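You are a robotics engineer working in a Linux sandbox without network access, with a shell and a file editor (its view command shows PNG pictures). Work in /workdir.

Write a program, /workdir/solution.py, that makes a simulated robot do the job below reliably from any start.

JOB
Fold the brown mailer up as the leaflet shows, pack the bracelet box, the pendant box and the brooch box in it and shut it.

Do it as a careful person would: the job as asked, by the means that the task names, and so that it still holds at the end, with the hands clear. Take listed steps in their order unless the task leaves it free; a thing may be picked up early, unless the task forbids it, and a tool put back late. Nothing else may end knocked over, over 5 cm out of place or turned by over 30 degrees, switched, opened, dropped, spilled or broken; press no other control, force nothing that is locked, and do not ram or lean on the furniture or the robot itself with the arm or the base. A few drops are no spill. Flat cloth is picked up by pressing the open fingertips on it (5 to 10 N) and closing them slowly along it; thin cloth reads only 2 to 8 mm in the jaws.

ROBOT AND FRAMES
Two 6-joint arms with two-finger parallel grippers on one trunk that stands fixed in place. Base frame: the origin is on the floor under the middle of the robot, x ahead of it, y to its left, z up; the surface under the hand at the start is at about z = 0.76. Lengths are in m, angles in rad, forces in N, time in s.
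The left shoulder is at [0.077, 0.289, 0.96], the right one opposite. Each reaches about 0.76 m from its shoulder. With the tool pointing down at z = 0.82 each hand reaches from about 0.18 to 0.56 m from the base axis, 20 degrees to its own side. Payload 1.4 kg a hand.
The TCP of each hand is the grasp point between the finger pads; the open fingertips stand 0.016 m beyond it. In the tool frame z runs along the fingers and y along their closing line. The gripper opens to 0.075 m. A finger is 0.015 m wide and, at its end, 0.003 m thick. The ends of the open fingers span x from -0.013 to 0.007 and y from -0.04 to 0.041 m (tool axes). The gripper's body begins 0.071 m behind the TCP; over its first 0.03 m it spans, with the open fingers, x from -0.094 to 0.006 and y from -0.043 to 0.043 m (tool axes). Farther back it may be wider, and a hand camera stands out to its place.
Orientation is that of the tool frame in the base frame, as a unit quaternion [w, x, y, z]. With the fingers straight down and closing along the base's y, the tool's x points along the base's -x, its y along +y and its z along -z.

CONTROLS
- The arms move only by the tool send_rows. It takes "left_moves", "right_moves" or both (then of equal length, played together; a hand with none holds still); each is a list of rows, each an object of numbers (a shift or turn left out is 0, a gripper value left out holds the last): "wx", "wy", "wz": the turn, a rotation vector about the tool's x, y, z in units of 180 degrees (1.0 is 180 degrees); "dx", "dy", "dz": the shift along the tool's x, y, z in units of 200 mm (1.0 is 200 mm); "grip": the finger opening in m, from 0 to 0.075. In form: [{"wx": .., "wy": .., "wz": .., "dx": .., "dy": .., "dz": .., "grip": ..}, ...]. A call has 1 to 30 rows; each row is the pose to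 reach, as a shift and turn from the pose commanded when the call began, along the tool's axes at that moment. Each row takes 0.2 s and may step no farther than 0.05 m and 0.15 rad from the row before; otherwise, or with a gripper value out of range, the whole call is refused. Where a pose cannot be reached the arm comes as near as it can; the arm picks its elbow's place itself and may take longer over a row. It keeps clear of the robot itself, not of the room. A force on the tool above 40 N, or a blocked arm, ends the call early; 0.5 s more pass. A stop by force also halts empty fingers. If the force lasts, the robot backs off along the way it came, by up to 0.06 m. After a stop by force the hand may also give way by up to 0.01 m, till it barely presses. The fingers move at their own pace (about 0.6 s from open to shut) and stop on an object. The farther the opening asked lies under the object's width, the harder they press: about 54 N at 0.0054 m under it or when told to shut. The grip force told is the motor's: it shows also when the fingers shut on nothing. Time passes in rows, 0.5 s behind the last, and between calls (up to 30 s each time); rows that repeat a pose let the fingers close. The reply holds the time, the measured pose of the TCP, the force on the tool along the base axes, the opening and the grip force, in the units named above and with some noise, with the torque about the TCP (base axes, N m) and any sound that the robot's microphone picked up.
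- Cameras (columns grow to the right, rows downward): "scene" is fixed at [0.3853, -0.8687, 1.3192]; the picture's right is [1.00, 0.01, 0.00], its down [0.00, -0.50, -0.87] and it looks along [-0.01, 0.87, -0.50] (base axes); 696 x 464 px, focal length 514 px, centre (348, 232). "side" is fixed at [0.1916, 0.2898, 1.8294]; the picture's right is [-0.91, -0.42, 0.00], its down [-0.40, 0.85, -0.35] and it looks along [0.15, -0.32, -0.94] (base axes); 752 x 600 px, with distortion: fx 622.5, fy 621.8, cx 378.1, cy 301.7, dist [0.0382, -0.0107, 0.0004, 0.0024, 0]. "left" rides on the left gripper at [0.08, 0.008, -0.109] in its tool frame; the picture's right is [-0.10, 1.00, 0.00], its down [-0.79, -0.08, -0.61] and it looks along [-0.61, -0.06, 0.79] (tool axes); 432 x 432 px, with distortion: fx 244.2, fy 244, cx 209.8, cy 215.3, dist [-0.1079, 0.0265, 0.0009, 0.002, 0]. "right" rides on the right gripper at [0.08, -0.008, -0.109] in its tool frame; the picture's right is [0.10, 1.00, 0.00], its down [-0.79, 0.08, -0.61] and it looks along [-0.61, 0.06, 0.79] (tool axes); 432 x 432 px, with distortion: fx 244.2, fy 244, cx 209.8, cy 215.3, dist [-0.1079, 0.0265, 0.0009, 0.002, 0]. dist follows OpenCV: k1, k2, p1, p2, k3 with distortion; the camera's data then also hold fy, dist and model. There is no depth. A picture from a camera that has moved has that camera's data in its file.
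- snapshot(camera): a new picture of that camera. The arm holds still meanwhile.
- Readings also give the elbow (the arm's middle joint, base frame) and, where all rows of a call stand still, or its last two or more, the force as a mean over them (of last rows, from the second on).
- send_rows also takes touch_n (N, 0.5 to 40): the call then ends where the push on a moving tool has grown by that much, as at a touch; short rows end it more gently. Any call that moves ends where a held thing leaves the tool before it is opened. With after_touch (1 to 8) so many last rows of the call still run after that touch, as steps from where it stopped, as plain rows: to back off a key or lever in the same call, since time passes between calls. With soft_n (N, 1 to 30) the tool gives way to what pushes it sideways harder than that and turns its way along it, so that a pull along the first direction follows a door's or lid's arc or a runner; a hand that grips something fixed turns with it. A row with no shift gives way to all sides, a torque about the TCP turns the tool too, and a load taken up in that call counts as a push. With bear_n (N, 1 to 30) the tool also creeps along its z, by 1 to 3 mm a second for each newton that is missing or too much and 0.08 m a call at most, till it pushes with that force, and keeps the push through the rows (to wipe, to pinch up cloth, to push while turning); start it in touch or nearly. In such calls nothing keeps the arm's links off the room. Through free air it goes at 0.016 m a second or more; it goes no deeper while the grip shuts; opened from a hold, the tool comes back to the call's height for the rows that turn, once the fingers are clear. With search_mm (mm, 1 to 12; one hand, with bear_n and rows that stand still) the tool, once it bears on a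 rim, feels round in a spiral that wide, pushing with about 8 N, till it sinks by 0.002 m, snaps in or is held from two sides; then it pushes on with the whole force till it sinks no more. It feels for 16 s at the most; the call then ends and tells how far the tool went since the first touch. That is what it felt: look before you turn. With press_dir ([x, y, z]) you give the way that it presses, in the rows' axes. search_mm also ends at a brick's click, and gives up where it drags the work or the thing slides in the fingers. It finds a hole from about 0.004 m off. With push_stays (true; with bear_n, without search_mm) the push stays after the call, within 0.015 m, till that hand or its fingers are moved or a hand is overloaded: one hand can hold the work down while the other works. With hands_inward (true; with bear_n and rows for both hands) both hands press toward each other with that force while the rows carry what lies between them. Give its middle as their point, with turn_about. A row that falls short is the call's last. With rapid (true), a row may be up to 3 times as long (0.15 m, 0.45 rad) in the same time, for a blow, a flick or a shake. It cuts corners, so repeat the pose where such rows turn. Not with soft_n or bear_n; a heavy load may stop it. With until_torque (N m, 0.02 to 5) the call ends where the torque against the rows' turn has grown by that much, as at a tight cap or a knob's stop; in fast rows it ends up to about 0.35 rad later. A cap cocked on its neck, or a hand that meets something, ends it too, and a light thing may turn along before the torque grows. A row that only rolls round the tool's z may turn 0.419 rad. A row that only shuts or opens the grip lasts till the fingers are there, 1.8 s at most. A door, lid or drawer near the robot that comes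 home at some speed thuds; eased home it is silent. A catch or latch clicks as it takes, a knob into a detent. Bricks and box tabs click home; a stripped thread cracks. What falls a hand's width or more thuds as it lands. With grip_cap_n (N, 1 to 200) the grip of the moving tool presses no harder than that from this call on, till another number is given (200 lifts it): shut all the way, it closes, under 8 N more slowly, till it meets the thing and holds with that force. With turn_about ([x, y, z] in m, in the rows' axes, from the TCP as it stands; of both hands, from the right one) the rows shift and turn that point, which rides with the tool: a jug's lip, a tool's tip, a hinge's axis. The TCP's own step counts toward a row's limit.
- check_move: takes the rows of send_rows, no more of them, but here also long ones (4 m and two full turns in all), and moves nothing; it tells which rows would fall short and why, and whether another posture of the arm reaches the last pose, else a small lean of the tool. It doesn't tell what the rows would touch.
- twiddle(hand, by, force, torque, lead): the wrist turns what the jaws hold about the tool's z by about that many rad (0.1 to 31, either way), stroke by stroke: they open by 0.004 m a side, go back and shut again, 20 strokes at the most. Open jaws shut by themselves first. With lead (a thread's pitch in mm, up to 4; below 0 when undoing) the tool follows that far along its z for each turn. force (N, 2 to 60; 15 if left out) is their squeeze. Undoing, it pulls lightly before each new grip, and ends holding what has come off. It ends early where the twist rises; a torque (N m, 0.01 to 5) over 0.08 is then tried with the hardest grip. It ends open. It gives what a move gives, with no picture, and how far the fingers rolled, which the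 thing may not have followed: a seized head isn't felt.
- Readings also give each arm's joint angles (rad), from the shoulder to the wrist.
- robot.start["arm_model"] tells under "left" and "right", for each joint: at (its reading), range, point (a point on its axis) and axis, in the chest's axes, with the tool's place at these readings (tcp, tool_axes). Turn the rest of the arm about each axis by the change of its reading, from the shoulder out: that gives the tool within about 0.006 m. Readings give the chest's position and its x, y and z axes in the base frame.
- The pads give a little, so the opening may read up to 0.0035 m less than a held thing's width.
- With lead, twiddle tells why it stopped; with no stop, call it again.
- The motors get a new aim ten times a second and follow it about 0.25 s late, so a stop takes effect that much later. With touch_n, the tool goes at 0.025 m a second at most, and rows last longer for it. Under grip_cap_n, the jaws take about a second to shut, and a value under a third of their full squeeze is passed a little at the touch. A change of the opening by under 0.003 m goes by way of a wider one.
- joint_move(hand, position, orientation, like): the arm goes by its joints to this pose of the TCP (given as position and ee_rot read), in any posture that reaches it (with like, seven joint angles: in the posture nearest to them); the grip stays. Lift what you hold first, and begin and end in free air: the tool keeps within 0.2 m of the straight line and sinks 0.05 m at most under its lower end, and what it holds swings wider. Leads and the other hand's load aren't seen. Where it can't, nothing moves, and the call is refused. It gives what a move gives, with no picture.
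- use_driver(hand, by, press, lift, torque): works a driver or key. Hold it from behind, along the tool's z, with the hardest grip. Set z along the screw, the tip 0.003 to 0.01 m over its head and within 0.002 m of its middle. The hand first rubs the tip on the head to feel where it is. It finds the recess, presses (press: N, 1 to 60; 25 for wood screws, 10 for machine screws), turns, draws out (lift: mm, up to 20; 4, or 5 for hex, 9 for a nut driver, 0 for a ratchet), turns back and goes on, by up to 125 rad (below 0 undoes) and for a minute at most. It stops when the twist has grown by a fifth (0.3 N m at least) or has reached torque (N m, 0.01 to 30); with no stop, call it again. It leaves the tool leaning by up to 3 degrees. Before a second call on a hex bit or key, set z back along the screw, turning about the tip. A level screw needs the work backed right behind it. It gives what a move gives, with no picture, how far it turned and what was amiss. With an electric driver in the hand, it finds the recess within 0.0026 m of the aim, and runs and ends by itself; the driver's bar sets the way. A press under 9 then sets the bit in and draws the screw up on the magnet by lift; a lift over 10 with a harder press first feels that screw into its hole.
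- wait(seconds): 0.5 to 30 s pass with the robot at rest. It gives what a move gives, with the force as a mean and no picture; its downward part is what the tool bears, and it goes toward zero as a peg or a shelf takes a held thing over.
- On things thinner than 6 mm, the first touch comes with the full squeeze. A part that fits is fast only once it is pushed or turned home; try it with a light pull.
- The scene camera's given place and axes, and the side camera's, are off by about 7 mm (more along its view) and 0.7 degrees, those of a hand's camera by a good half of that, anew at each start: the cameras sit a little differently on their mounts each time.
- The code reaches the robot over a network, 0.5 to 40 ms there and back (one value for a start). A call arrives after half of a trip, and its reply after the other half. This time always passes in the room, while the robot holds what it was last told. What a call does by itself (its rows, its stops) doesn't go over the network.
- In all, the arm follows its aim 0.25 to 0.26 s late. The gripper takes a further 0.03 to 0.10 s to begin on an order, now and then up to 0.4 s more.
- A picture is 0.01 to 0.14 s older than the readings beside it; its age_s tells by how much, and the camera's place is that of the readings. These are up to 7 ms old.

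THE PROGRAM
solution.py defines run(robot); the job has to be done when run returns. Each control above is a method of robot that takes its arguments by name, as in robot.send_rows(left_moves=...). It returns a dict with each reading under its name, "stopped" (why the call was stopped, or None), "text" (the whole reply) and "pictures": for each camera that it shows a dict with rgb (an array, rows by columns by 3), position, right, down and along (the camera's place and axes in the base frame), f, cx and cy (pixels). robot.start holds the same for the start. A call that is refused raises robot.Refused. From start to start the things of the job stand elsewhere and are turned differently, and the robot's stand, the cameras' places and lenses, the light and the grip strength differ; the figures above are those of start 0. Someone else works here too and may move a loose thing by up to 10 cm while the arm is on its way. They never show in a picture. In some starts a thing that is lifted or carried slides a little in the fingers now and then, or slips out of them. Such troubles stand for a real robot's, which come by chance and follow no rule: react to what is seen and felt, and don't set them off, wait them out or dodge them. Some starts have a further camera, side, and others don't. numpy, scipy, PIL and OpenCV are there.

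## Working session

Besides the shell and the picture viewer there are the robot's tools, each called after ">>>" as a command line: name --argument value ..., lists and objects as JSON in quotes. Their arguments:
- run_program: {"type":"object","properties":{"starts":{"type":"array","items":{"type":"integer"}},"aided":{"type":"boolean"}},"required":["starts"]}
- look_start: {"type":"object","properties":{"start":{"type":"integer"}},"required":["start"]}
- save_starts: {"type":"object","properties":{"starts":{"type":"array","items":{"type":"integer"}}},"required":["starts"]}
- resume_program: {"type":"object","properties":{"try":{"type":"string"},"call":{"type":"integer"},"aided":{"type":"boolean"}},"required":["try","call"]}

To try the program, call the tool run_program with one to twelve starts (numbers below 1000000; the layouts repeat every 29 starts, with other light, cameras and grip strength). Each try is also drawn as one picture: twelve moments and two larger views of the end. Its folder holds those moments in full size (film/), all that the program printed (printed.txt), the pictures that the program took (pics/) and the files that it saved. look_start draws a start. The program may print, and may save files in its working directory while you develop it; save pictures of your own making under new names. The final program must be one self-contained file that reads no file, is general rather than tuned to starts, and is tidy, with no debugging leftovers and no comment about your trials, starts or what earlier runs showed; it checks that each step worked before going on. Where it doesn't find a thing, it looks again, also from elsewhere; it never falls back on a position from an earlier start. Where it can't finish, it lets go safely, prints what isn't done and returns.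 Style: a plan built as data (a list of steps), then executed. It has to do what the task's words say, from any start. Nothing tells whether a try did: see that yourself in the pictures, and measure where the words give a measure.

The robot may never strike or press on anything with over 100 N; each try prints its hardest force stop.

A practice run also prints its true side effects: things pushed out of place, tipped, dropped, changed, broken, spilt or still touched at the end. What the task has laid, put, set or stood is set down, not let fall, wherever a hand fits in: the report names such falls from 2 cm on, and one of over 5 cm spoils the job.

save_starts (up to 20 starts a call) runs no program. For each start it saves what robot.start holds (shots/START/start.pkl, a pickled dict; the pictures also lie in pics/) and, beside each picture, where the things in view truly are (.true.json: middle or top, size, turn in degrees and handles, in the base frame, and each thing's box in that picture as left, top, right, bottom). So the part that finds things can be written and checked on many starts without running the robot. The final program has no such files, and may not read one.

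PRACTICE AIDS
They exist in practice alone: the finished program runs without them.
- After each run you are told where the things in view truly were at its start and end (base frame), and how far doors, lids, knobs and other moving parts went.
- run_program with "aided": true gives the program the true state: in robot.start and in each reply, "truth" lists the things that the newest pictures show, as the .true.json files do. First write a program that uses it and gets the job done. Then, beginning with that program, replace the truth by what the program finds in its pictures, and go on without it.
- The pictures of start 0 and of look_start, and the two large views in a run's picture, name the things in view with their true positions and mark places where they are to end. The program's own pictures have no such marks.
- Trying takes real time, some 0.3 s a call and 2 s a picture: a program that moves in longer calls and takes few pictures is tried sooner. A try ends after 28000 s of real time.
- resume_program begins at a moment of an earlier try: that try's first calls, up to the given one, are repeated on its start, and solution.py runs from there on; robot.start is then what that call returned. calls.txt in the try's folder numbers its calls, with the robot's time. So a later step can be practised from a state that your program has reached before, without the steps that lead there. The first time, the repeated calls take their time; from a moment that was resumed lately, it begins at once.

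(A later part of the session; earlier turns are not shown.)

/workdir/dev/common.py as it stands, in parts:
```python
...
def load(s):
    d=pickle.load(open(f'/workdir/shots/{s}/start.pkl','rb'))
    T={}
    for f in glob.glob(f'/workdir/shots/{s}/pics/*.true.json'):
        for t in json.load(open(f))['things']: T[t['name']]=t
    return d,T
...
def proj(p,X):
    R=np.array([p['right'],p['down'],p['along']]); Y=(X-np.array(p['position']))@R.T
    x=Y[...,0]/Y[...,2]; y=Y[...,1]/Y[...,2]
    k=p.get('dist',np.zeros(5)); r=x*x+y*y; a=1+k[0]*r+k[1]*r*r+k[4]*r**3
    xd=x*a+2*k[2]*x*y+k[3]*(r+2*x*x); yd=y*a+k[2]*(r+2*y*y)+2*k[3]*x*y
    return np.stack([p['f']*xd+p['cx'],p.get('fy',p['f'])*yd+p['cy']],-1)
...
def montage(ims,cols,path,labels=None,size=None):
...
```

```bash
cd /workdir; cat src/c_vision.py; cat dev/common.py dev/try.py dev/dry.py
```

```text
# ---------------------------------------------------------------- seeing

def choices(*ranges):
    return np.stack(np.meshgrid(*ranges, indexing="ij")).reshape(len(ranges), -1).astype(float)


def stated_pose(picture):
    u, _, v = np.linalg.svd(np.transpose([picture["right"], picture["down"], picture["along"]]))
    return pose(u @ v, np.multiply(picture["position"], 1000))


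class View:
    """A picture and the pose of the camera that took it."""

    def __init__(self, camera, picture, place, robot_balls, cast):
        self.camera, self.pose, self.rgb, self.cast = camera, place, np.asarray(picture["rgb"], np.uint8), cast
        self.focal = np.array([picture["f"], picture.get("fy", picture["f"])])
        self.centre = np.array([picture["cx"], picture["cy"]])
        self.lens = np.array(picture.get("dist", np.zeros(5)), float)
        self.size = np.array(self.rgb.shape[1::-1])
        self.open = np.ones(self.rgb.shape[:2], np.uint8)
        for ball in robot_balls:
            ahead = put(inv(place), ball[:3])
            if ahead[2] > ball[3] + 20 and norm(ahead[:2]) - ball[3] < 1.3 * ahead[2]:
                rim = ball[:3] + ball[3] * unit(choices(*[(-1, -.3, .3, 1)] * 3).T)
                cv2.fillConvexPoly(self.open, cv2.convexHull(self.project(rim)[0].astype(np.int32)), 0)
        if camera in SIGN:
            self.open[int(self.centre[1] + .36 * self.focal[1]):] = 0

    def project(self, points, place=None):
        """The pixels of points in the base frame, and whether they lie in the picture."""
        back = inv(self.pose if place is None else place)
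        ahead = points @ np.swapaxes(back[..., :3, :3], -1, -2) + back[..., None, :3, 3]
        flat = np.clip(ahead[..., :2] / np.maximum(ahead[..., 2:], 1), -1.5, 1.5)
        k1, k2, p1, p2, k3 = self.lens
        r = (flat ** 2).sum(-1, keepdims=True)
        bent = flat * (1 + r * (k1 + r * (k2 + r * k3)) + 2 * flat @ [[p2], [p1]]) + r * (p2, p1)
        pixels = bent * self.focal + self.centre
        return pixels, (ahead[..., 2] > 30) & (r[..., 0] < 2.1) & ((pixels > 3) & (pixels < self.size - 4)).all(-1)

    def colours(self, blur=.7):
        return cv2.GaussianBlur(np.float32(self.rgb) / np.float32(self.cast), (0, 0), blur)

    def table_cast(self):
        """The colour that the grey table has in this picture, scaled to a mean of 1."""
        pixels, inside = self.project(choices(range(200, 660, 10), range(-350, 450, 10), [TABLE]).T)
        colours = sample(self.colours(1.5), pixels[inside & (sample(self.open, pixels) > 0)]) + 1
        if len(colours) < 50:
            return self.cast
        colours = colours[colours.min(1) >= .6 * np.percentile(colours.min(1), 90)]
        warmth = colours[:, 0] / colours[:, 2]
        grey = np.median(colours[warmth < 1.12 * np.percentile(warmth, 15)], 0) * self.cast
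        return grey / grey.mean()

    def brownness(self, blur=.7):
        """About 0.6 on card and about 0 on the table."""
        red, green, blue = np.moveaxis(np.log(self.colours(blur) + 8), -1, 0)
        return np.clip(np.minimum((red - green) / .33, (green - blue) / .45), 0, .65)


def sample(image, pixels):
    flat = np.float32(pixels).reshape(-1, 2)
    rows = np.resize(flat, (len(flat) // 1024 + 1, 1024, 2))
    values = cv2.remap(image, rows, None, cv2.INTER_LINEAR, borderMode=cv2.BORDER_REPLICATE)
    return values.reshape(-1, *image.shape[2:])[:len(flat)].reshape(pixels.shape[:-1] + image.shape[2:])


def edge_marks(step=5):
    """Points along all cut edges and creases: their panel, place, outward direction and whether they are cut."""
    marks = []
    for number, (name, panel) in enumerate(PANELS.items()):
        children = [child for child in PANELS.values() if child.parent == name]
        for first, last, normal in zip(panel.outline, np.roll(panel.outline, -1, 0), panel.normals):
            count = int(norm(last - first) / step)
            for point in first + np.outer((np.arange(count) + .5) / max(count, 1), last - first):
                far = normal @ panel.out > .99
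                notch = far and name == "front wall" and abs(point[1]) < 12
                tab = far and "inner" in name and 20 < abs(point[0]) < 50
                if not (notch or tab or any(child.outside(point + .5 * normal) < 0 for child in children)):
                    marks.append((number, point, normal, normal @ panel.out > -.99))
    return map(np.array, zip(*marks))


MARK_PANEL, MARK_POINT, MARK_NORMAL, MARK_CUT = edge_marks()


def family(*names):
    """These panels and all that hang on them."""
    names = set(names)
    for name, panel in PANELS.items():
        if panel.parent in names:
            names.add(name)
    return names


def stacked_frames(place, angles):
    frames = panel_frames(angles)
    return np.stack(np.broadcast_arrays(*[placed(*place) @ frames[name] for name in PANELS]), -3)


def card_depth(frames, eye, points):
    """How far in front of each point (-inf: nowhere) the ray from the eye first meets card."""
    nearest = np.full(points.shape[:-1], np.inf)
    for number, panel in enumerate(PANELS.values()):
        back = inv(frames[..., number, :, :])
        origin = put(back, eye)[..., None, :]
        rays = (points - eye) @ np.swapaxes(back[..., :3, :3], -1, -2)
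        share = (CARD / 2 - origin[..., 2]) / (rays[..., 2] + 1e-9)
        hit = (share > 0) & (panel.outside(origin + rays * share[..., None]) < .3)
        nearest = np.where(hit, np.minimum(nearest, share), nearest)
    return (1 - nearest) * norm(points - eye)


def across(view, points, along, inward):
    """Pixels of edge points, unit steps across the edge away from the inward side, and whether they are in sight."""
    pixels, inside = view.project(points)
    steps = unit((view.project(points + along)[0] - pixels)[..., ::-1] * (-1, 1))
    steps *= np.where(((view.project(points + inward)[0] - pixels) * steps).sum(-1, keepdims=True) > 0, -1, 1)
    return pixels, steps, inside & (sample(view.open, pixels) > 0)


def marks_in_view(view, frames, marks):
    own = frames[..., MARK_PANEL[marks], :, :]
    points, normals = put(own, MARK_POINT[marks]), spin(own, MARK_NORMAL[marks])
    pixels, steps, seen = across(view, points, np.cross(normals, own[..., :3, 2]), -normals)
    return points, normals, pixels, steps, seen & (card_depth(frames, view.pose[:3, 3], points) < 4)


def find_edges(view, frames, angles, reach, images):
    """Looks across each visible edge for where it really is: (panels, points on them, pixels, steps, weights)."""
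    brown, tan = images
    bent = np.array([angles.get(name, 0) > 30 for name in PANELS])
    marks = np.flatnonzero(MARK_CUT | bent[MARK_PANEL])
    points, normals, pixels, steps, seen = marks_in_view(view, frames, marks)
    marks, points, normals, pixels, steps = (each[seen] for each in (marks, points, normals, pixels, steps))
    own, eye = frames[MARK_PANEL[marks]], view.pose[:3, 3]
    beside = unit(np.cross(points - eye, np.cross(normals, own[:, :3, 2])))
    beside *= np.sign((beside * normals).sum(-1, keepdims=True))
    outline = np.isinf(card_depth(frames, eye, points + 5 * beside))
    face = np.sign(((eye - points) * own[:, :3, 2]).sum(-1, keepdims=True)) * EZ
    local = MARK_POINT[marks] + CARD / 2 * outline[:, None] * np.where(MARK_CUT[marks, None], face, spin(inv(own), beside))
    offsets = np.arange(-reach - 2, reach + 2.1, .5)
    lines = pixels[:, None] + steps[:, None] * offsets[:, None]
    hue, shade, offsets = sample(brown, lines), sample(tan, lines), offsets[4:-4]
    fall = shade[:, 3:-5] - shade[:, 5:-3]
    step = 2 * np.abs(fall) / (shade[:, 4:-4] + 10) * (np.minimum(hue[:, :-8], hue[:, 8:]) > .25)
    strength = np.where(outline[:, None], hue[:, 1:-7] - hue[:, 7:-1], step) * sample(view.open, lines)[:, 4:-4]
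    best = (np.minimum(strength, .4) + .05 * strength - .15 * np.abs(offsets) / reach).argmax(1)
    near = np.abs(offsets - offsets[best, None]) < 2.1
    energy = np.where(outline[:, None], np.maximum(fall, 0), fall) ** 2 * near + 1e-9 * near
    found = pixels + steps * (energy @ offsets / energy.sum(1))[:, None]
    weights = (strength[np.arange(len(best)), best] > .18) * np.where(outline, 1, .5 * (reach < 9))
    return MARK_PANEL[marks], local, found, steps, weights, outline


@dataclass
class Fit:
    place: np.ndarray
    angles: dict
    doubts: dict
    agreement: float
    support: int
    sharpness: np.ndarray


def fit_card(views, place, angles, spreads, place_spread, camera_spread, reaches):
    """Fits the mailer's place, the angles named in `spreads` and the views' own poses to the edges seen."""
    names = list(spreads)
    scale = np.r_[place_spread, list(spreads.values()), np.tile(np.repeat(camera_spread, 3), len(views))]
    starts, first = [view.pose for view in views], 3 + len(names)
    images = [(view.brownness(), np.maximum(view.colours() @ np.float32([1, 0, -1]), 0)) for view in views]

    def state(x):
        x = x * scale
        bent = {**angles, **{name: angles[name] + x[..., 3 + i] for i, name in enumerate(names)}}
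        shifts = np.split(x[..., first:], len(views), -1)
        return (place + x[..., :3]).T, bent, [start @ nudge(shift) for start, shift in zip(starts, shifts)]

    x = np.zeros(len(scale))
    for reach in reaches:
        where, bent, poses = state(x)
        for view, camera in zip(views, poses):
            view.pose = camera
        edges = [find_edges(view, stacked_frames(where, bent), bent, reach, pair) for view, pair in zip(views, images)]
        trust, outline = (np.concatenate([edge[k] for edge in edges]) for k in (4, 5))
        for _ in range(3):
            where, bent, poses = state(x + 1e-4 * np.eye(len(x) + 1, len(x), -1))
            frames = stacked_frames(where, bent)
            misses = np.concatenate([((view.project(put(frames[:, panels], points), camera)[0] - found) * steps).sum(-1)
                                     for view, camera, (panels, points, found, steps, *_) in zip(views, poses, edges)], 1)
            weights = trust ** 2 / (1 + (misses[0] / max(reach / 5, .8)) ** 2) / max(reach / 2, 2.5) ** 2
            slopes = (misses[1:] - misses[0]) / 1e-4
            sharpness = slopes * weights @ slopes.T
            x = x - np.linalg.solve(sharpness + np.eye(len(x)), slopes @ (weights * misses[0]) + x)
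    where, bent, poses = state(x)
    for view, camera in zip(views, poses):
        view.pose = camera
    good = (np.abs(misses[0]) < 1.5) & (trust > 0) & outline
    doubts = np.sqrt(np.diag(np.linalg.inv(sharpness + np.eye(len(x))))) * scale
    return Fit(where, {name: float(angle) for name, angle in bent.items()}, dict(zip(names, doubts[3:])),
               good.sum() / max(outline.sum(), 1), good.sum(), (sharpness / np.outer(scale, scale))[-6:, -6:])


def search_place(views, place, angles, reach, swing):
    """The places around this one at which the mailer's outline parts card best from everything else."""
    frames = stacked_frames(place, angles)
    probes = []
    for view in views:
        eye = view.pose[:3, 3]
        own = frames[MARK_PANEL[::5]]
        points, normals = put(own, MARK_POINT[::5]), spin(own, MARK_NORMAL[::5])
        outline = np.isinf(card_depth(frames, eye, points + 12 * normals))
        pairs = put(inv(placed(*place)), (points + np.multiply.outer((-12, 12), normals))[:, outline])
        probes.append((view, view.brownness(1.5), pairs.reshape(-1, 3)))

    def scores(places):
        total = 0
        for view, brown, points in probes:
            pixels, inside = view.project(put(placed(*places.T)[:, None], points))
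            inner, outer = np.split(np.where(inside & (sample(view.open, pixels) > 0), sample(brown, pixels), np.nan), 2, 1)
            total = total + np.nansum(np.clip(inner - outer, -.1, .35) - .1, 1)
        return total

    shifts = np.arange(-reach, reach + 1, 18)
    places = place + choices(shifts, shifts, np.arange(-swing, swing + 1, 6)).T
    rated = np.concatenate([scores(part) for part in np.array_split(places, len(places) // 500 + 1)])
    best = []
    for candidate in places[np.argsort(-rated)[:12]]:
        for size in (1, .4):
            near = candidate + size * choices(*[range(-2, 3)] * 3).T * (6, 6, 2)
            candidate = near[scores(near).argmax()]
        best.append(candidate)
    return best[scores(np.array(best)).argmax()]


def search_angles(views, place, angles, trials):
    """Of the trial angles (equally many for each crease named), those at which the edges show best."""
    moved = np.isin(list(PANELS), list(family(*trials)))
    hinged = np.array([panel.parent in family(*trials) for panel in PANELS.values()])
    bent = np.array([np.max(trials.get(name, angles.get(name, 0))) > 30 for name in PANELS])
    marks = np.flatnonzero(moved[MARK_PANEL] & (MARK_CUT | (hinged & bent)[MARK_PANEL]))
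    marks = marks[::1 + len(marks) // 90]
    frames = stacked_frames(place, {**angles, **trials})
    total = 0
    for view in views:
        _, _, pixels, steps, seen = marks_in_view(view, frames, marks)
        brown, light = view.brownness(), np.log(view.colours()[..., 0] + 15)
        dx, dy = cv2.Sobel(light, -1, 1, 0) / 8, cv2.Sobel(light, -1, 0, 1) / 8
        grain = sample(cv2.GaussianBlur(np.dstack([dx * dx - dy * dy, 2 * dx * dy]), (0, 0), 1.3), pixels)
        doubled = np.stack([steps[..., 0] ** 2 - steps[..., 1] ** 2, 2 * steps.prod(-1)], -1)
        edge = np.clip(np.sqrt(norm(grain)) / .04, 0, 1) * np.maximum((unit(grain) * doubled).sum(-1), 0) ** 6
        inner, outer = sample(brown, pixels - 4 * steps), sample(brown, pixels + 4 * steps)
        bare = np.clip((.3 - sample(cv2.dilate(brown, np.ones((7, 7))), pixels)) / .15, 0, 1)
        total = total + ((edge + .5 * np.clip((inner - outer) / .35, -1, 1) - bare - .35) * seen).sum(-1)
    return {name: float(values[total.argmax()]) for name, values in trials.items()}


def find_fingertip(view, pixel):
    """The apex of the dark finger that should end near this pixel."""
    corner = np.round(pixel).astype(int) - (24, 26)
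    patch = view.rgb[corner[1]:corner[1] + 56, corner[0]:corner[0] + 48].mean(2)
    patch = cv2.resize(patch, None, fx=4, fy=4, interpolation=cv2.INTER_CUBIC)
    dark = np.uint8(patch < np.percentile(patch, (2, 60)).mean())
    dark = cv2.morphologyEx(dark, cv2.MORPH_OPEN, cv2.getStructuringElement(cv2.MORPH_ELLIPSE, (11, 11)))
    count, labels, stats, _ = cv2.connectedComponentsWithStats(dark)
    if count < 2:
        return pixel
    rows, columns = np.nonzero(labels == 1 + stats[1:, cv2.CC_STAT_AREA].argmax())
    return corner + np.array([columns[rows < rows.min() + 10].mean() + .5, rows.min()]) / 4 - .5


APEXES = np.array([[5.7, -38.9, 14], [5.7, 38.9, 14]])


def calibrate(arms, views, place, reaches):
    """Fits the arms' trims to hand pictures of the flat blank; gives the blank's place and each picture's miss."""
    flat, sets = dict.fromkeys(PANELS, 0.0), []
    for arm in arms:
        own = [view for view in views if view.camera == arm.side]
        for view in own:
            view.pose = arm.eye(view.joints)
        fits = [fit_card([view], place, flat, {}, [1e-3] * 3, (.05, 12), reaches) for view in own]
        good = [(view, fit) for view, fit in zip(own, fits) if fit.agreement > .55 and fit.support > 50]
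        if len(good) < 7:
            raise Failed(f"the {arm.side} camera does not see the blank well")
        expected = own[0].project(APEXES, arm.camera)[0]
        sets.append((arm, own[0], np.array([view.joints for view, _ in good]),
                     inv(np.array([view.pose for view, _ in good])) @ placed(*place),
                     np.array([np.linalg.cholesky(fit.sharpness * 6 / fit.support + 1e-9 * np.eye(6)) for _, fit in good]),
                     np.median([[find_fingertip(view, pixel) for pixel in expected] for view in own], 0)))

    def misses(x):
        for (arm, view, joints, seen_from, weights, tips), trim in zip(sets, x[3:].reshape(len(sets), -1)):
            trim = TRIM_MEAN + TRIM_SPREAD * trim
            off = seen_from @ inv(placed(*place + x[:3])) @ arm.eye(joints, trim)
            yield (np.einsum("na,nab->nb", np.c_[rotvec(off[:, :3, :3]), off[:, :3, 3]], weights),
                   view.project(APEXES, arm.camera @ nudge(trim[6:12]))[0] - tips)

    x = least_squares(lambda x: np.concatenate([part.ravel() for pair in misses(x) for part in pair] + [.3 * x[3:]]),
                      np.zeros(3 + len(sets) * len(TRIM_MEAN)), loss="soft_l1", max_nfev=25, x_scale="jac").x
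    for (arm, *_), trim in zip(sets, x[3:].reshape(len(sets), -1)):
        arm.trim = TRIM_MEAN + TRIM_SPREAD * trim
    return place + x[:3], np.concatenate([norm(poses) for poses, _ in misses(x)])


import pickle, json, glob, numpy as np, cv2
def load(s):
    d=pickle.load(open(f'/workdir/shots/{s}/start.pkl','rb'))
    T={}
    for f in glob.glob(f'/workdir/shots/{s}/pics/*.true.json'):
        for t in json.load(open(f))['things']: T[t['name']]=t
    return d,T
def true_pose(T):
    """mailer x,y,heading from all listed parts"""
    c=np.array(T['brown mailer']['centre'][:2]); th=np.radians(T['brown mailer']['yaw']+90)
    return c[0],c[1],th
def proj(p,X):
    R=np.array([p['right'],p['down'],p['along']]); Y=(X-np.array(p['position']))@R.T
    x=Y[...,0]/Y[...,2]; y=Y[...,1]/Y[...,2]
    k=p.get('dist',np.zeros(5)); r=x*x+y*y; a=1+k[0]*r+k[1]*r*r+k[4]*r**3
    xd=x*a+2*k[2]*x*y+k[3]*(r+2*x*x); yd=y*a+k[2]*(r+2*y*y)+2*k[3]*x*y
    return np.stack([p['f']*xd+p['cx'],p.get('fy',p['f'])*yd+p['cy']],-1)
def loadpic(path):
    p=json.load(open(path.replace('.png','.json')))
    p={k:(np.array(v) if isinstance(v,list) else v) for k,v in p.items()}
    p['rgb']=cv2.imread(path)[:,:,::-1].copy(); return p
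def montage(ims,cols,path,labels=None,size=None):
    out=[]
    for i,a in enumerate(ims):
        a=np.ascontiguousarray(a)
        if size: a=cv2.resize(a,size,interpolation=cv2.INTER_AREA if size[0]<a.shape[1] else cv2.INTER_CUBIC)
        else: a=a.copy()
        if labels: cv2.putText(a,str(labels[i]),(4,16),0,0.55,(255,255,0),2)
        out.append(a)
    H=max(a.shape[0] for a in out);W=max(a.shape[1] for a in out)
    out=[np.pad(a,((0,H-a.shape[0]),(0,W-a.shape[1]),(0,0))) for a in out]
    while len(out)%cols: out.append(out[0]*0)
    cv2.imwrite('/workdir/tmp/'+path,np.vstack([np.hstack(out[i:i+cols]) for i in range(0,len(out),cols)])[:,:,::-1])
def ray(p,uv):
    K=np.array([[p['f'],0,p['cx']],[0,p.get('fy',p['f']),p['cy']],[0,0,1]])
    x=cv2.undistortPoints(np.array(uv,float).reshape(-1,1,2),K,np.array(p.get('dist',np.zeros(5)),float)).reshape(-1,2)
    d=np.c_[x,np.ones(len(x))]@np.array([p['right'],p['down'],p['along']]);return d/np.linalg.norm(d,axis=1)[:,None]
def tri(obs):
    A=0;b=0
    for p,uv in obs:
        d=ray(p,uv)[0];P=np.eye(3)-np.outer(d,d);A=A+P;b=b+P@p['position']
    return np.linalg.solve(A,b)
def onz(p,uv,z):
    d=ray(p,uv);return p['position']+d*((z-p['position'][2])/d[:,2:])
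np.set_printoptions(precision=4,suppress=True,linewidth=170)
import sys,os,runpy;sys.path.insert(0,'/workdir/dev')
from harness import *
import harness
N=int(sys.argv[1]);os.makedirs(f'/tmp/fake_start{N}',exist_ok=True);os.chdir(f'/tmp/fake_start{N}')
import common;D,TT=common.load(N);PP=np.load('/workdir/dev/poses.npy')[N%29]*[1000,1000,57.296]
class Refused(Exception): pass
class Fake:
    Refused=Refused
    def __init__(s): s.T={h:pose(DOWN,(300,150*SIGN[h],980)) for h in SIGN};s.g={h:.075 for h in SIGN};s.t=0;s.start=D
    def rep(s):
        r={'stopped':None,'clock':s.t,'text':''}
        for h,T in s.T.items():
            x,y,z,w=Rotation.from_matrix(T[:3,:3]).as_quat();r.update({h+'_position':T[:3,3]/1000,h+'_ee_rot':[w,x,y,z],h+'_force':[0,0,0],h+'_opening':s.g[h]})
        return r
    def send_rows(s,**k):
        for h in SIGN:
            if h+'_moves' in k:
                m=k[h+'_moves'][-1];n=len(k[h+'_moves']);s.T[h]=s.T[h]@pose(rot(np.pi*np.array([m['wx'],m['wy'],m['wz']])),200*np.array([m['dx'],m['dy'],m['dz']]));s.g[h]=m['grip']
        s.t+=.5+.2*n;return s.rep()
    def wait(s,seconds): s.t+=seconds;return s.rep()
    def snapshot(s,camera): s.t+=1;return {'pictures':D['pictures']}
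def fd(s,side,target,*a): s.move(side,target);return 0
Dev.feel_down=fd;Dev.hand=lambda s,side:inv(s.frame)@s.arms[side].pose;Dev.read_force=lambda s,side:spin(inv(s.frame),s.arms[side].force)
def ready(s):
    s.number=N;s.place=PP;s.gauge=np.eye(4);s.trueboxes(TT)
    if len(sys.argv)>2:
        for h in SIGN: s.park(h)
        for h in SIGN:
            for g in s.survey_poses(h,15): s.travel(h,g,WIDE)
            s.park(h)
Dev.ready=ready
Dev.note=lambda *a,**k:None
i0=Dev.__init__
def init(s,robot,*a,**k):
    i0(s,robot,*a,**k)
    for h in SIGN: robot.T[h]=s.arms[h].aim
Dev.__init__=init
out=sys.stdout;f=Fake();runpy.run_path('/workdir/solution.py')['run'](f);sys.stdout=out;print(open('out.txt').read(),'robot time %.0f'%f.t)
import sys,time,pickle
from sol import *
np.set_printoptions(precision=2,suppress=True,linewidth=170)
P=np.load('/workdir/dev/poses.npy')
class Stop(Exception): pass
class Fake:
    Refused=Stop
    def __init__(s): s.start={'left_position':[.3,.3,.98],'right_position':[.3,-.3,.98],'left_ee_rot':[0,0,1,0],'right_ee_rot':[0,0,1,0]}
def describe(T):
    z=T[:3,2];lean=np.degrees(np.arccos(-z[2]));tw=compass(-z);R=turn(spin(turn(EZ,tw),EY),-lean)@T[:3,:3]
    return f"r{compass(-R[:,0]):.0f} l{lean:.0f} t{tw:.0f} @{put(T,TIP).round().astype(int)}"
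class Dry(Job):
    def __init__(s,r): Rig.__init__(s,r)
    moving=False
    def choose(s,*a,**k):
        k['limit']=1e9;t=time.time();s.out=Job.choose(s,*a,**k);s.worst=max(getattr(s,'worst',0),s.cramp[0])
        if not s.quiet:
            print('  ',np.array(s.cramp),' | '.join(x.side[0]+' '+describe(x.poses[min(1,len(x.poses)-1)]) for x in s.out),'%.1fs'%(time.time()-t))
            if s.cramp[0]>.6: why(s)
        return s.out
    quiet=False
    def play(s,tracks,*a,**k):
        for h,(q,g) in tracks.items(): s.arms[h].aim=s.arms[h].fk(q[-1]);s.arms[h].gap=g[-1]
    def travel(s,side,goal,gap):
        if s.moving: return Job.travel(s,side,goal,gap)
        a=s.arms[side];a.pose=s.frame@goal;a.gap=gap
    def wait(s,t): pass
    def feel_down(s,side,target,*a): s.move(side,target);return 0
    def hand(s,side): return inv(s.frame)@s.arms[side].pose
    def read_force(s,side): return spin(inv(s.frame),s.arms[side].force)
    def read_gap(s,side): return s.arms[side].gap
    def truelook(s,*a): pass
    def look(s,*a,**k): pass
def show(place,fn,*a,angles={},moving=False,quiet=False,**k):
    j=Dry(Fake());j.place=np.array(place,float);j.angles.update(angles);j.moving=moving;j.quiet=quiet
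    if not quiet: print(np.round(place),fn,a)
    try: getattr(j,fn)(*a,**k)
    except Failed as e: print('FAILED',e)
    return j
def why(j):
    B=[]
    for s in j.out:
        T=j.frame@s.poses;a=j.arms[s.side];q=a.motor(T,spin(j.frame,s.forces));b=a.balls(T,s.gaps);B.append(b);l=put(inv(j.frame),b);an={**j.angles,**s.angles}
        m=np.minimum(q-JOINT_LOW,JOINT_HIGH-q);f=lambda d:(round(float(d.min()),2),*map(int,np.unravel_index(d.argmin(),d.shape)))
        o=[]
        for n in PANELS:
            d=card_distance(l,an,[k for k in PANELS if k!=n])-BALL_RADII
            if n in s.touches: d[:,:FINGERS]=99
            if d.min()<7: o.append((n,f(d)))
        print('   ',s.side,'joint',f(m),'plate',f(box_distance(b,*ROBOT_BODY[0])-BALL_RADII),'table',f((l[...,2]-BALL_RADII)[:,FINGER_ENDS:]),o,'arm',f(norm(b[:,:,None]-B[0][:,None])-BALL_RADII-BALL_RADII[:,None]) if len(B)>1 else '')
```

View /workdir/start0/pics/000_scene.png

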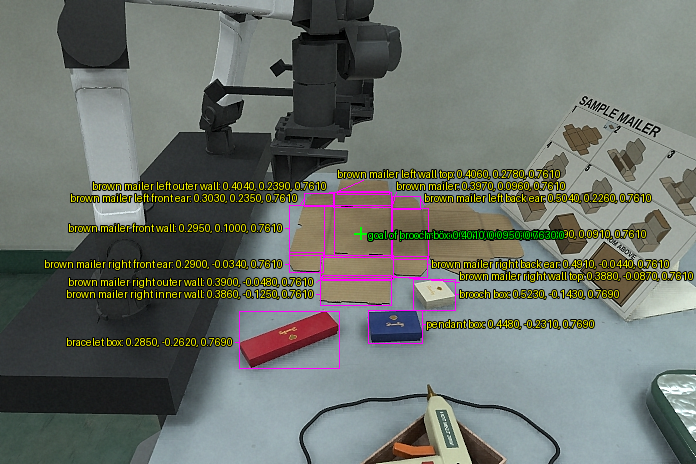

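View /workdir/start0/pics/000_side.png

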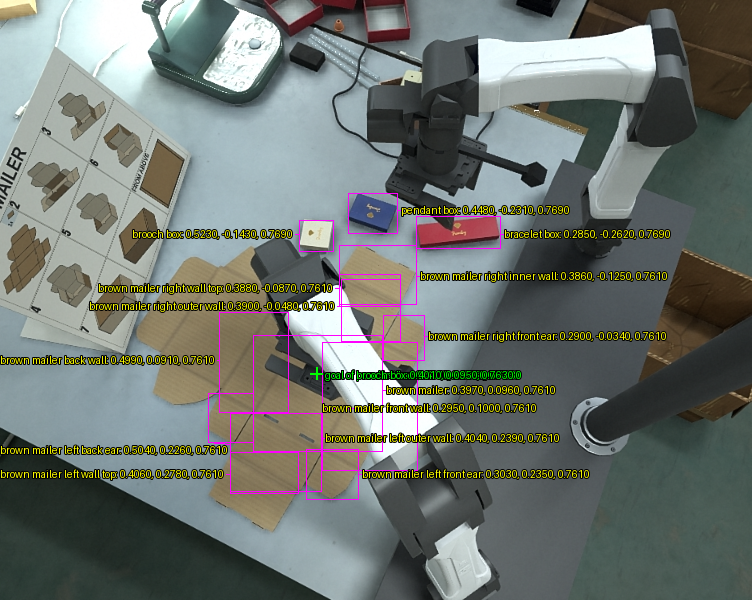

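```bash
cd /workdir/dev; cat maps.py; python3 -c "
import common,numpy as np
d,T=common.load(0)
for k in ('brown mailer','brown mailer lid','brown mailer tuck flap','brown mailer left inner wall','bracelet box'): print(T.get(k))
for s in range(29):
    d,T=common.load(s);print(s,[ (int(T[k]['centre'][0]*1000),int(T[k]['centre'][1]*1000),int(T[k]['yaw'])) for k in ('bracelet box','pendant box','brooch box') if k in T])
"; ls ../tmp | head -50
```

```text
from common import *
P=np.load('poses.npy')
ims=[]
for s in range(29):
    d,T=load(s);p=d['pictures']['side']
    xs=np.arange(1.0,0.08,-.0035);ys=np.arange(.72,-.55,-.0035)
    X=np.stack([*np.meshgrid(xs,ys,indexing='ij'),np.full((len(xs),len(ys)),.76)],-1)
    uv=proj(p,X).astype('f');im=cv2.remap(p['rgb'],uv[...,0],uv[...,1],cv2.INTER_LINEAR)
    f=lambda x,y:(int((.72-y)/.0035),int((1-x)/.0035))
    for x in (.165,.4,.6,.8): cv2.line(im,f(x,.72),f(x,.68),(255,0,0),1)
    cv2.line(im,f(.165,.45),f(.165,-.45),(255,0,0),1);cv2.line(im,f(.1,0),f(.9,0),(0,255,0),1)
    ims.append(im)
montage(ims[:15],5,'a.png',[f'{s} {P[s][0]:.2f} {P[s][1]:.2f} {np.degrees(P[s][2]):.0f}' for s in range(15)])
montage(ims[15:],5,'b.png',[f'{s} {P[s][0]:.2f} {P[s][1]:.2f} {np.degrees(P[s][2]):.0f}' for s in range(15,29)])
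{'name': 'brown mailer', 'centre': [0.397, 0.096, 0.761], 'size': [0.216, 0.133, 0.003], 'yaw': -93.0, 'tilt': 0, 'foot_top_z': [0.76, 0.763], 'box': [123, 116, 294, 211]}
None
None
None
{'name': 'bracelet box', 'centre': [0.285, -0.262, 0.769], 'size': [0.15, 0.042, 0.019], 'yaw': -148.0, 'tilt': 0, 'foot_top_z': [0.76, 0.779], 'box': [-16, 140, 5, 178]}
0 [(285, -262, -148), (448, -231, 4), (523, -143, -72)]
1 [(277, -234, -69), (542, -219, 166), (622, -70, -65)]
2 [(416, -166, -141), (664, -203, -51), (714, -74, 179)]
3 [(253, -237, 164), (504, -268, 0), (415, -192, 176)]
4 [(299, -135, 169), (472, -121, 177), (317, -227, -91)]
5 [(332, -202, 156), (534, -173, -10), (640, -115, -15)]
6 [(347, -279, -66), (569, -270, -27), (655, -147, 137)]
7 [(390, -381, -99), (591, -266, 63), (476, -246, 68)]
8 [(369, -268, -116), (484, -264, -85), (666, -130, -105)]
9 [(321, -153, -149), (542, -93, 111), (537, 9, -27)]
10 [(306, -150, 144), (476, -173, -97), (612, -91, 83)]
11 [(313, -217, -14), (560, -208, 164), (514, -111, 17)]
12 [(386, -273, -25), (545, -133, -148), (679, -99, 42)]
13 [(376, -179, -116), (534, -211, -164), (612, -78, -154)]
14 [(433, -267, -108), (613, -197, 84), (736, -108, 119)]
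15 [(420, 87, -58), (633, 147, -82), (610, 493, -153)]
16 [(458, -196, 158), (615, -215, 154), (654, -71, -132)]
17 [(359, -227, -11), (516, -91, 2), (612, -141, 0)]
18 [(361, -212, 162), (542, -242, -51), (648, -141, -9)]
19 [(301, -331, -58), (608, -258, 40), (478, -177, -15)]
20 [(432, -206, 3), (389, -80, -91), (292, -125, -120)]
21 [(254, -276, 13), (405, -211, 36), (535, -281, -47)]
22 [(309, -252, -154), (566, -39, -122), (560, -223, -144)]
23 [(240, -223, -83), (395, -303, -104), (504, -256, -110)]
24 [(240, -190, 79), (340, -249, 52), (554, -144, -35)]
25 [(343, -247, 120), (469, -247, 3), (485, -64, 46)]
26 [(378, -278, 106), (571, -132, -118), (675, -184, -37)]
27 [(236, -221, -96), (340, -196, -116), (554, -189, -12)]
28 [(328, -269, -70), (602, -285, 157), (596, -166, 43)]
a.png
b.png
c.png
m_scene0.png
m_scene1.png
m_side0.png
m_side1.png
```

```bash
cd /workdir/dev; cat > maps2.py <<'E'
from common import *
P=np.load('poses.npy')
ims=[];k=.005
for s in range(29):
    d,T=load(s);p=d['pictures']['side']
    xs=np.arange(1.05,0.08,-k);ys=np.arange(.72,-.6,-k)
    X=np.stack([*np.meshgrid(xs,ys,indexing='ij'),np.full((len(xs),len(ys)),.76)],-1)
    uv=proj(p,X).astype('f');im=cv2.remap(cv2.GaussianBlur(p['rgb'],(0,0),1),uv[...,0],uv[...,1],cv2.INTER_LINEAR)
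    f=lambda x,y:(int((.72-y)/k),int((1.05-x)/k))
    for x in (.2,.4,.6,.8):
        for y in (-.4,-.2,0,.2,.4): cv2.circle(im,f(x,y),1+(y==0),(255,0,255),-1)
    ims.append(im)
montage(ims,6,'a.png',[f'{s}' for s in range(29)])
E
python3 maps2.py; python3 -c "
import common,json
d,T=common.load(0)
for k in T:
    if 'lid' in k or 'tuck' in k or 'left inner' in k: print(T[k])
"
```

```text
(no output)
```

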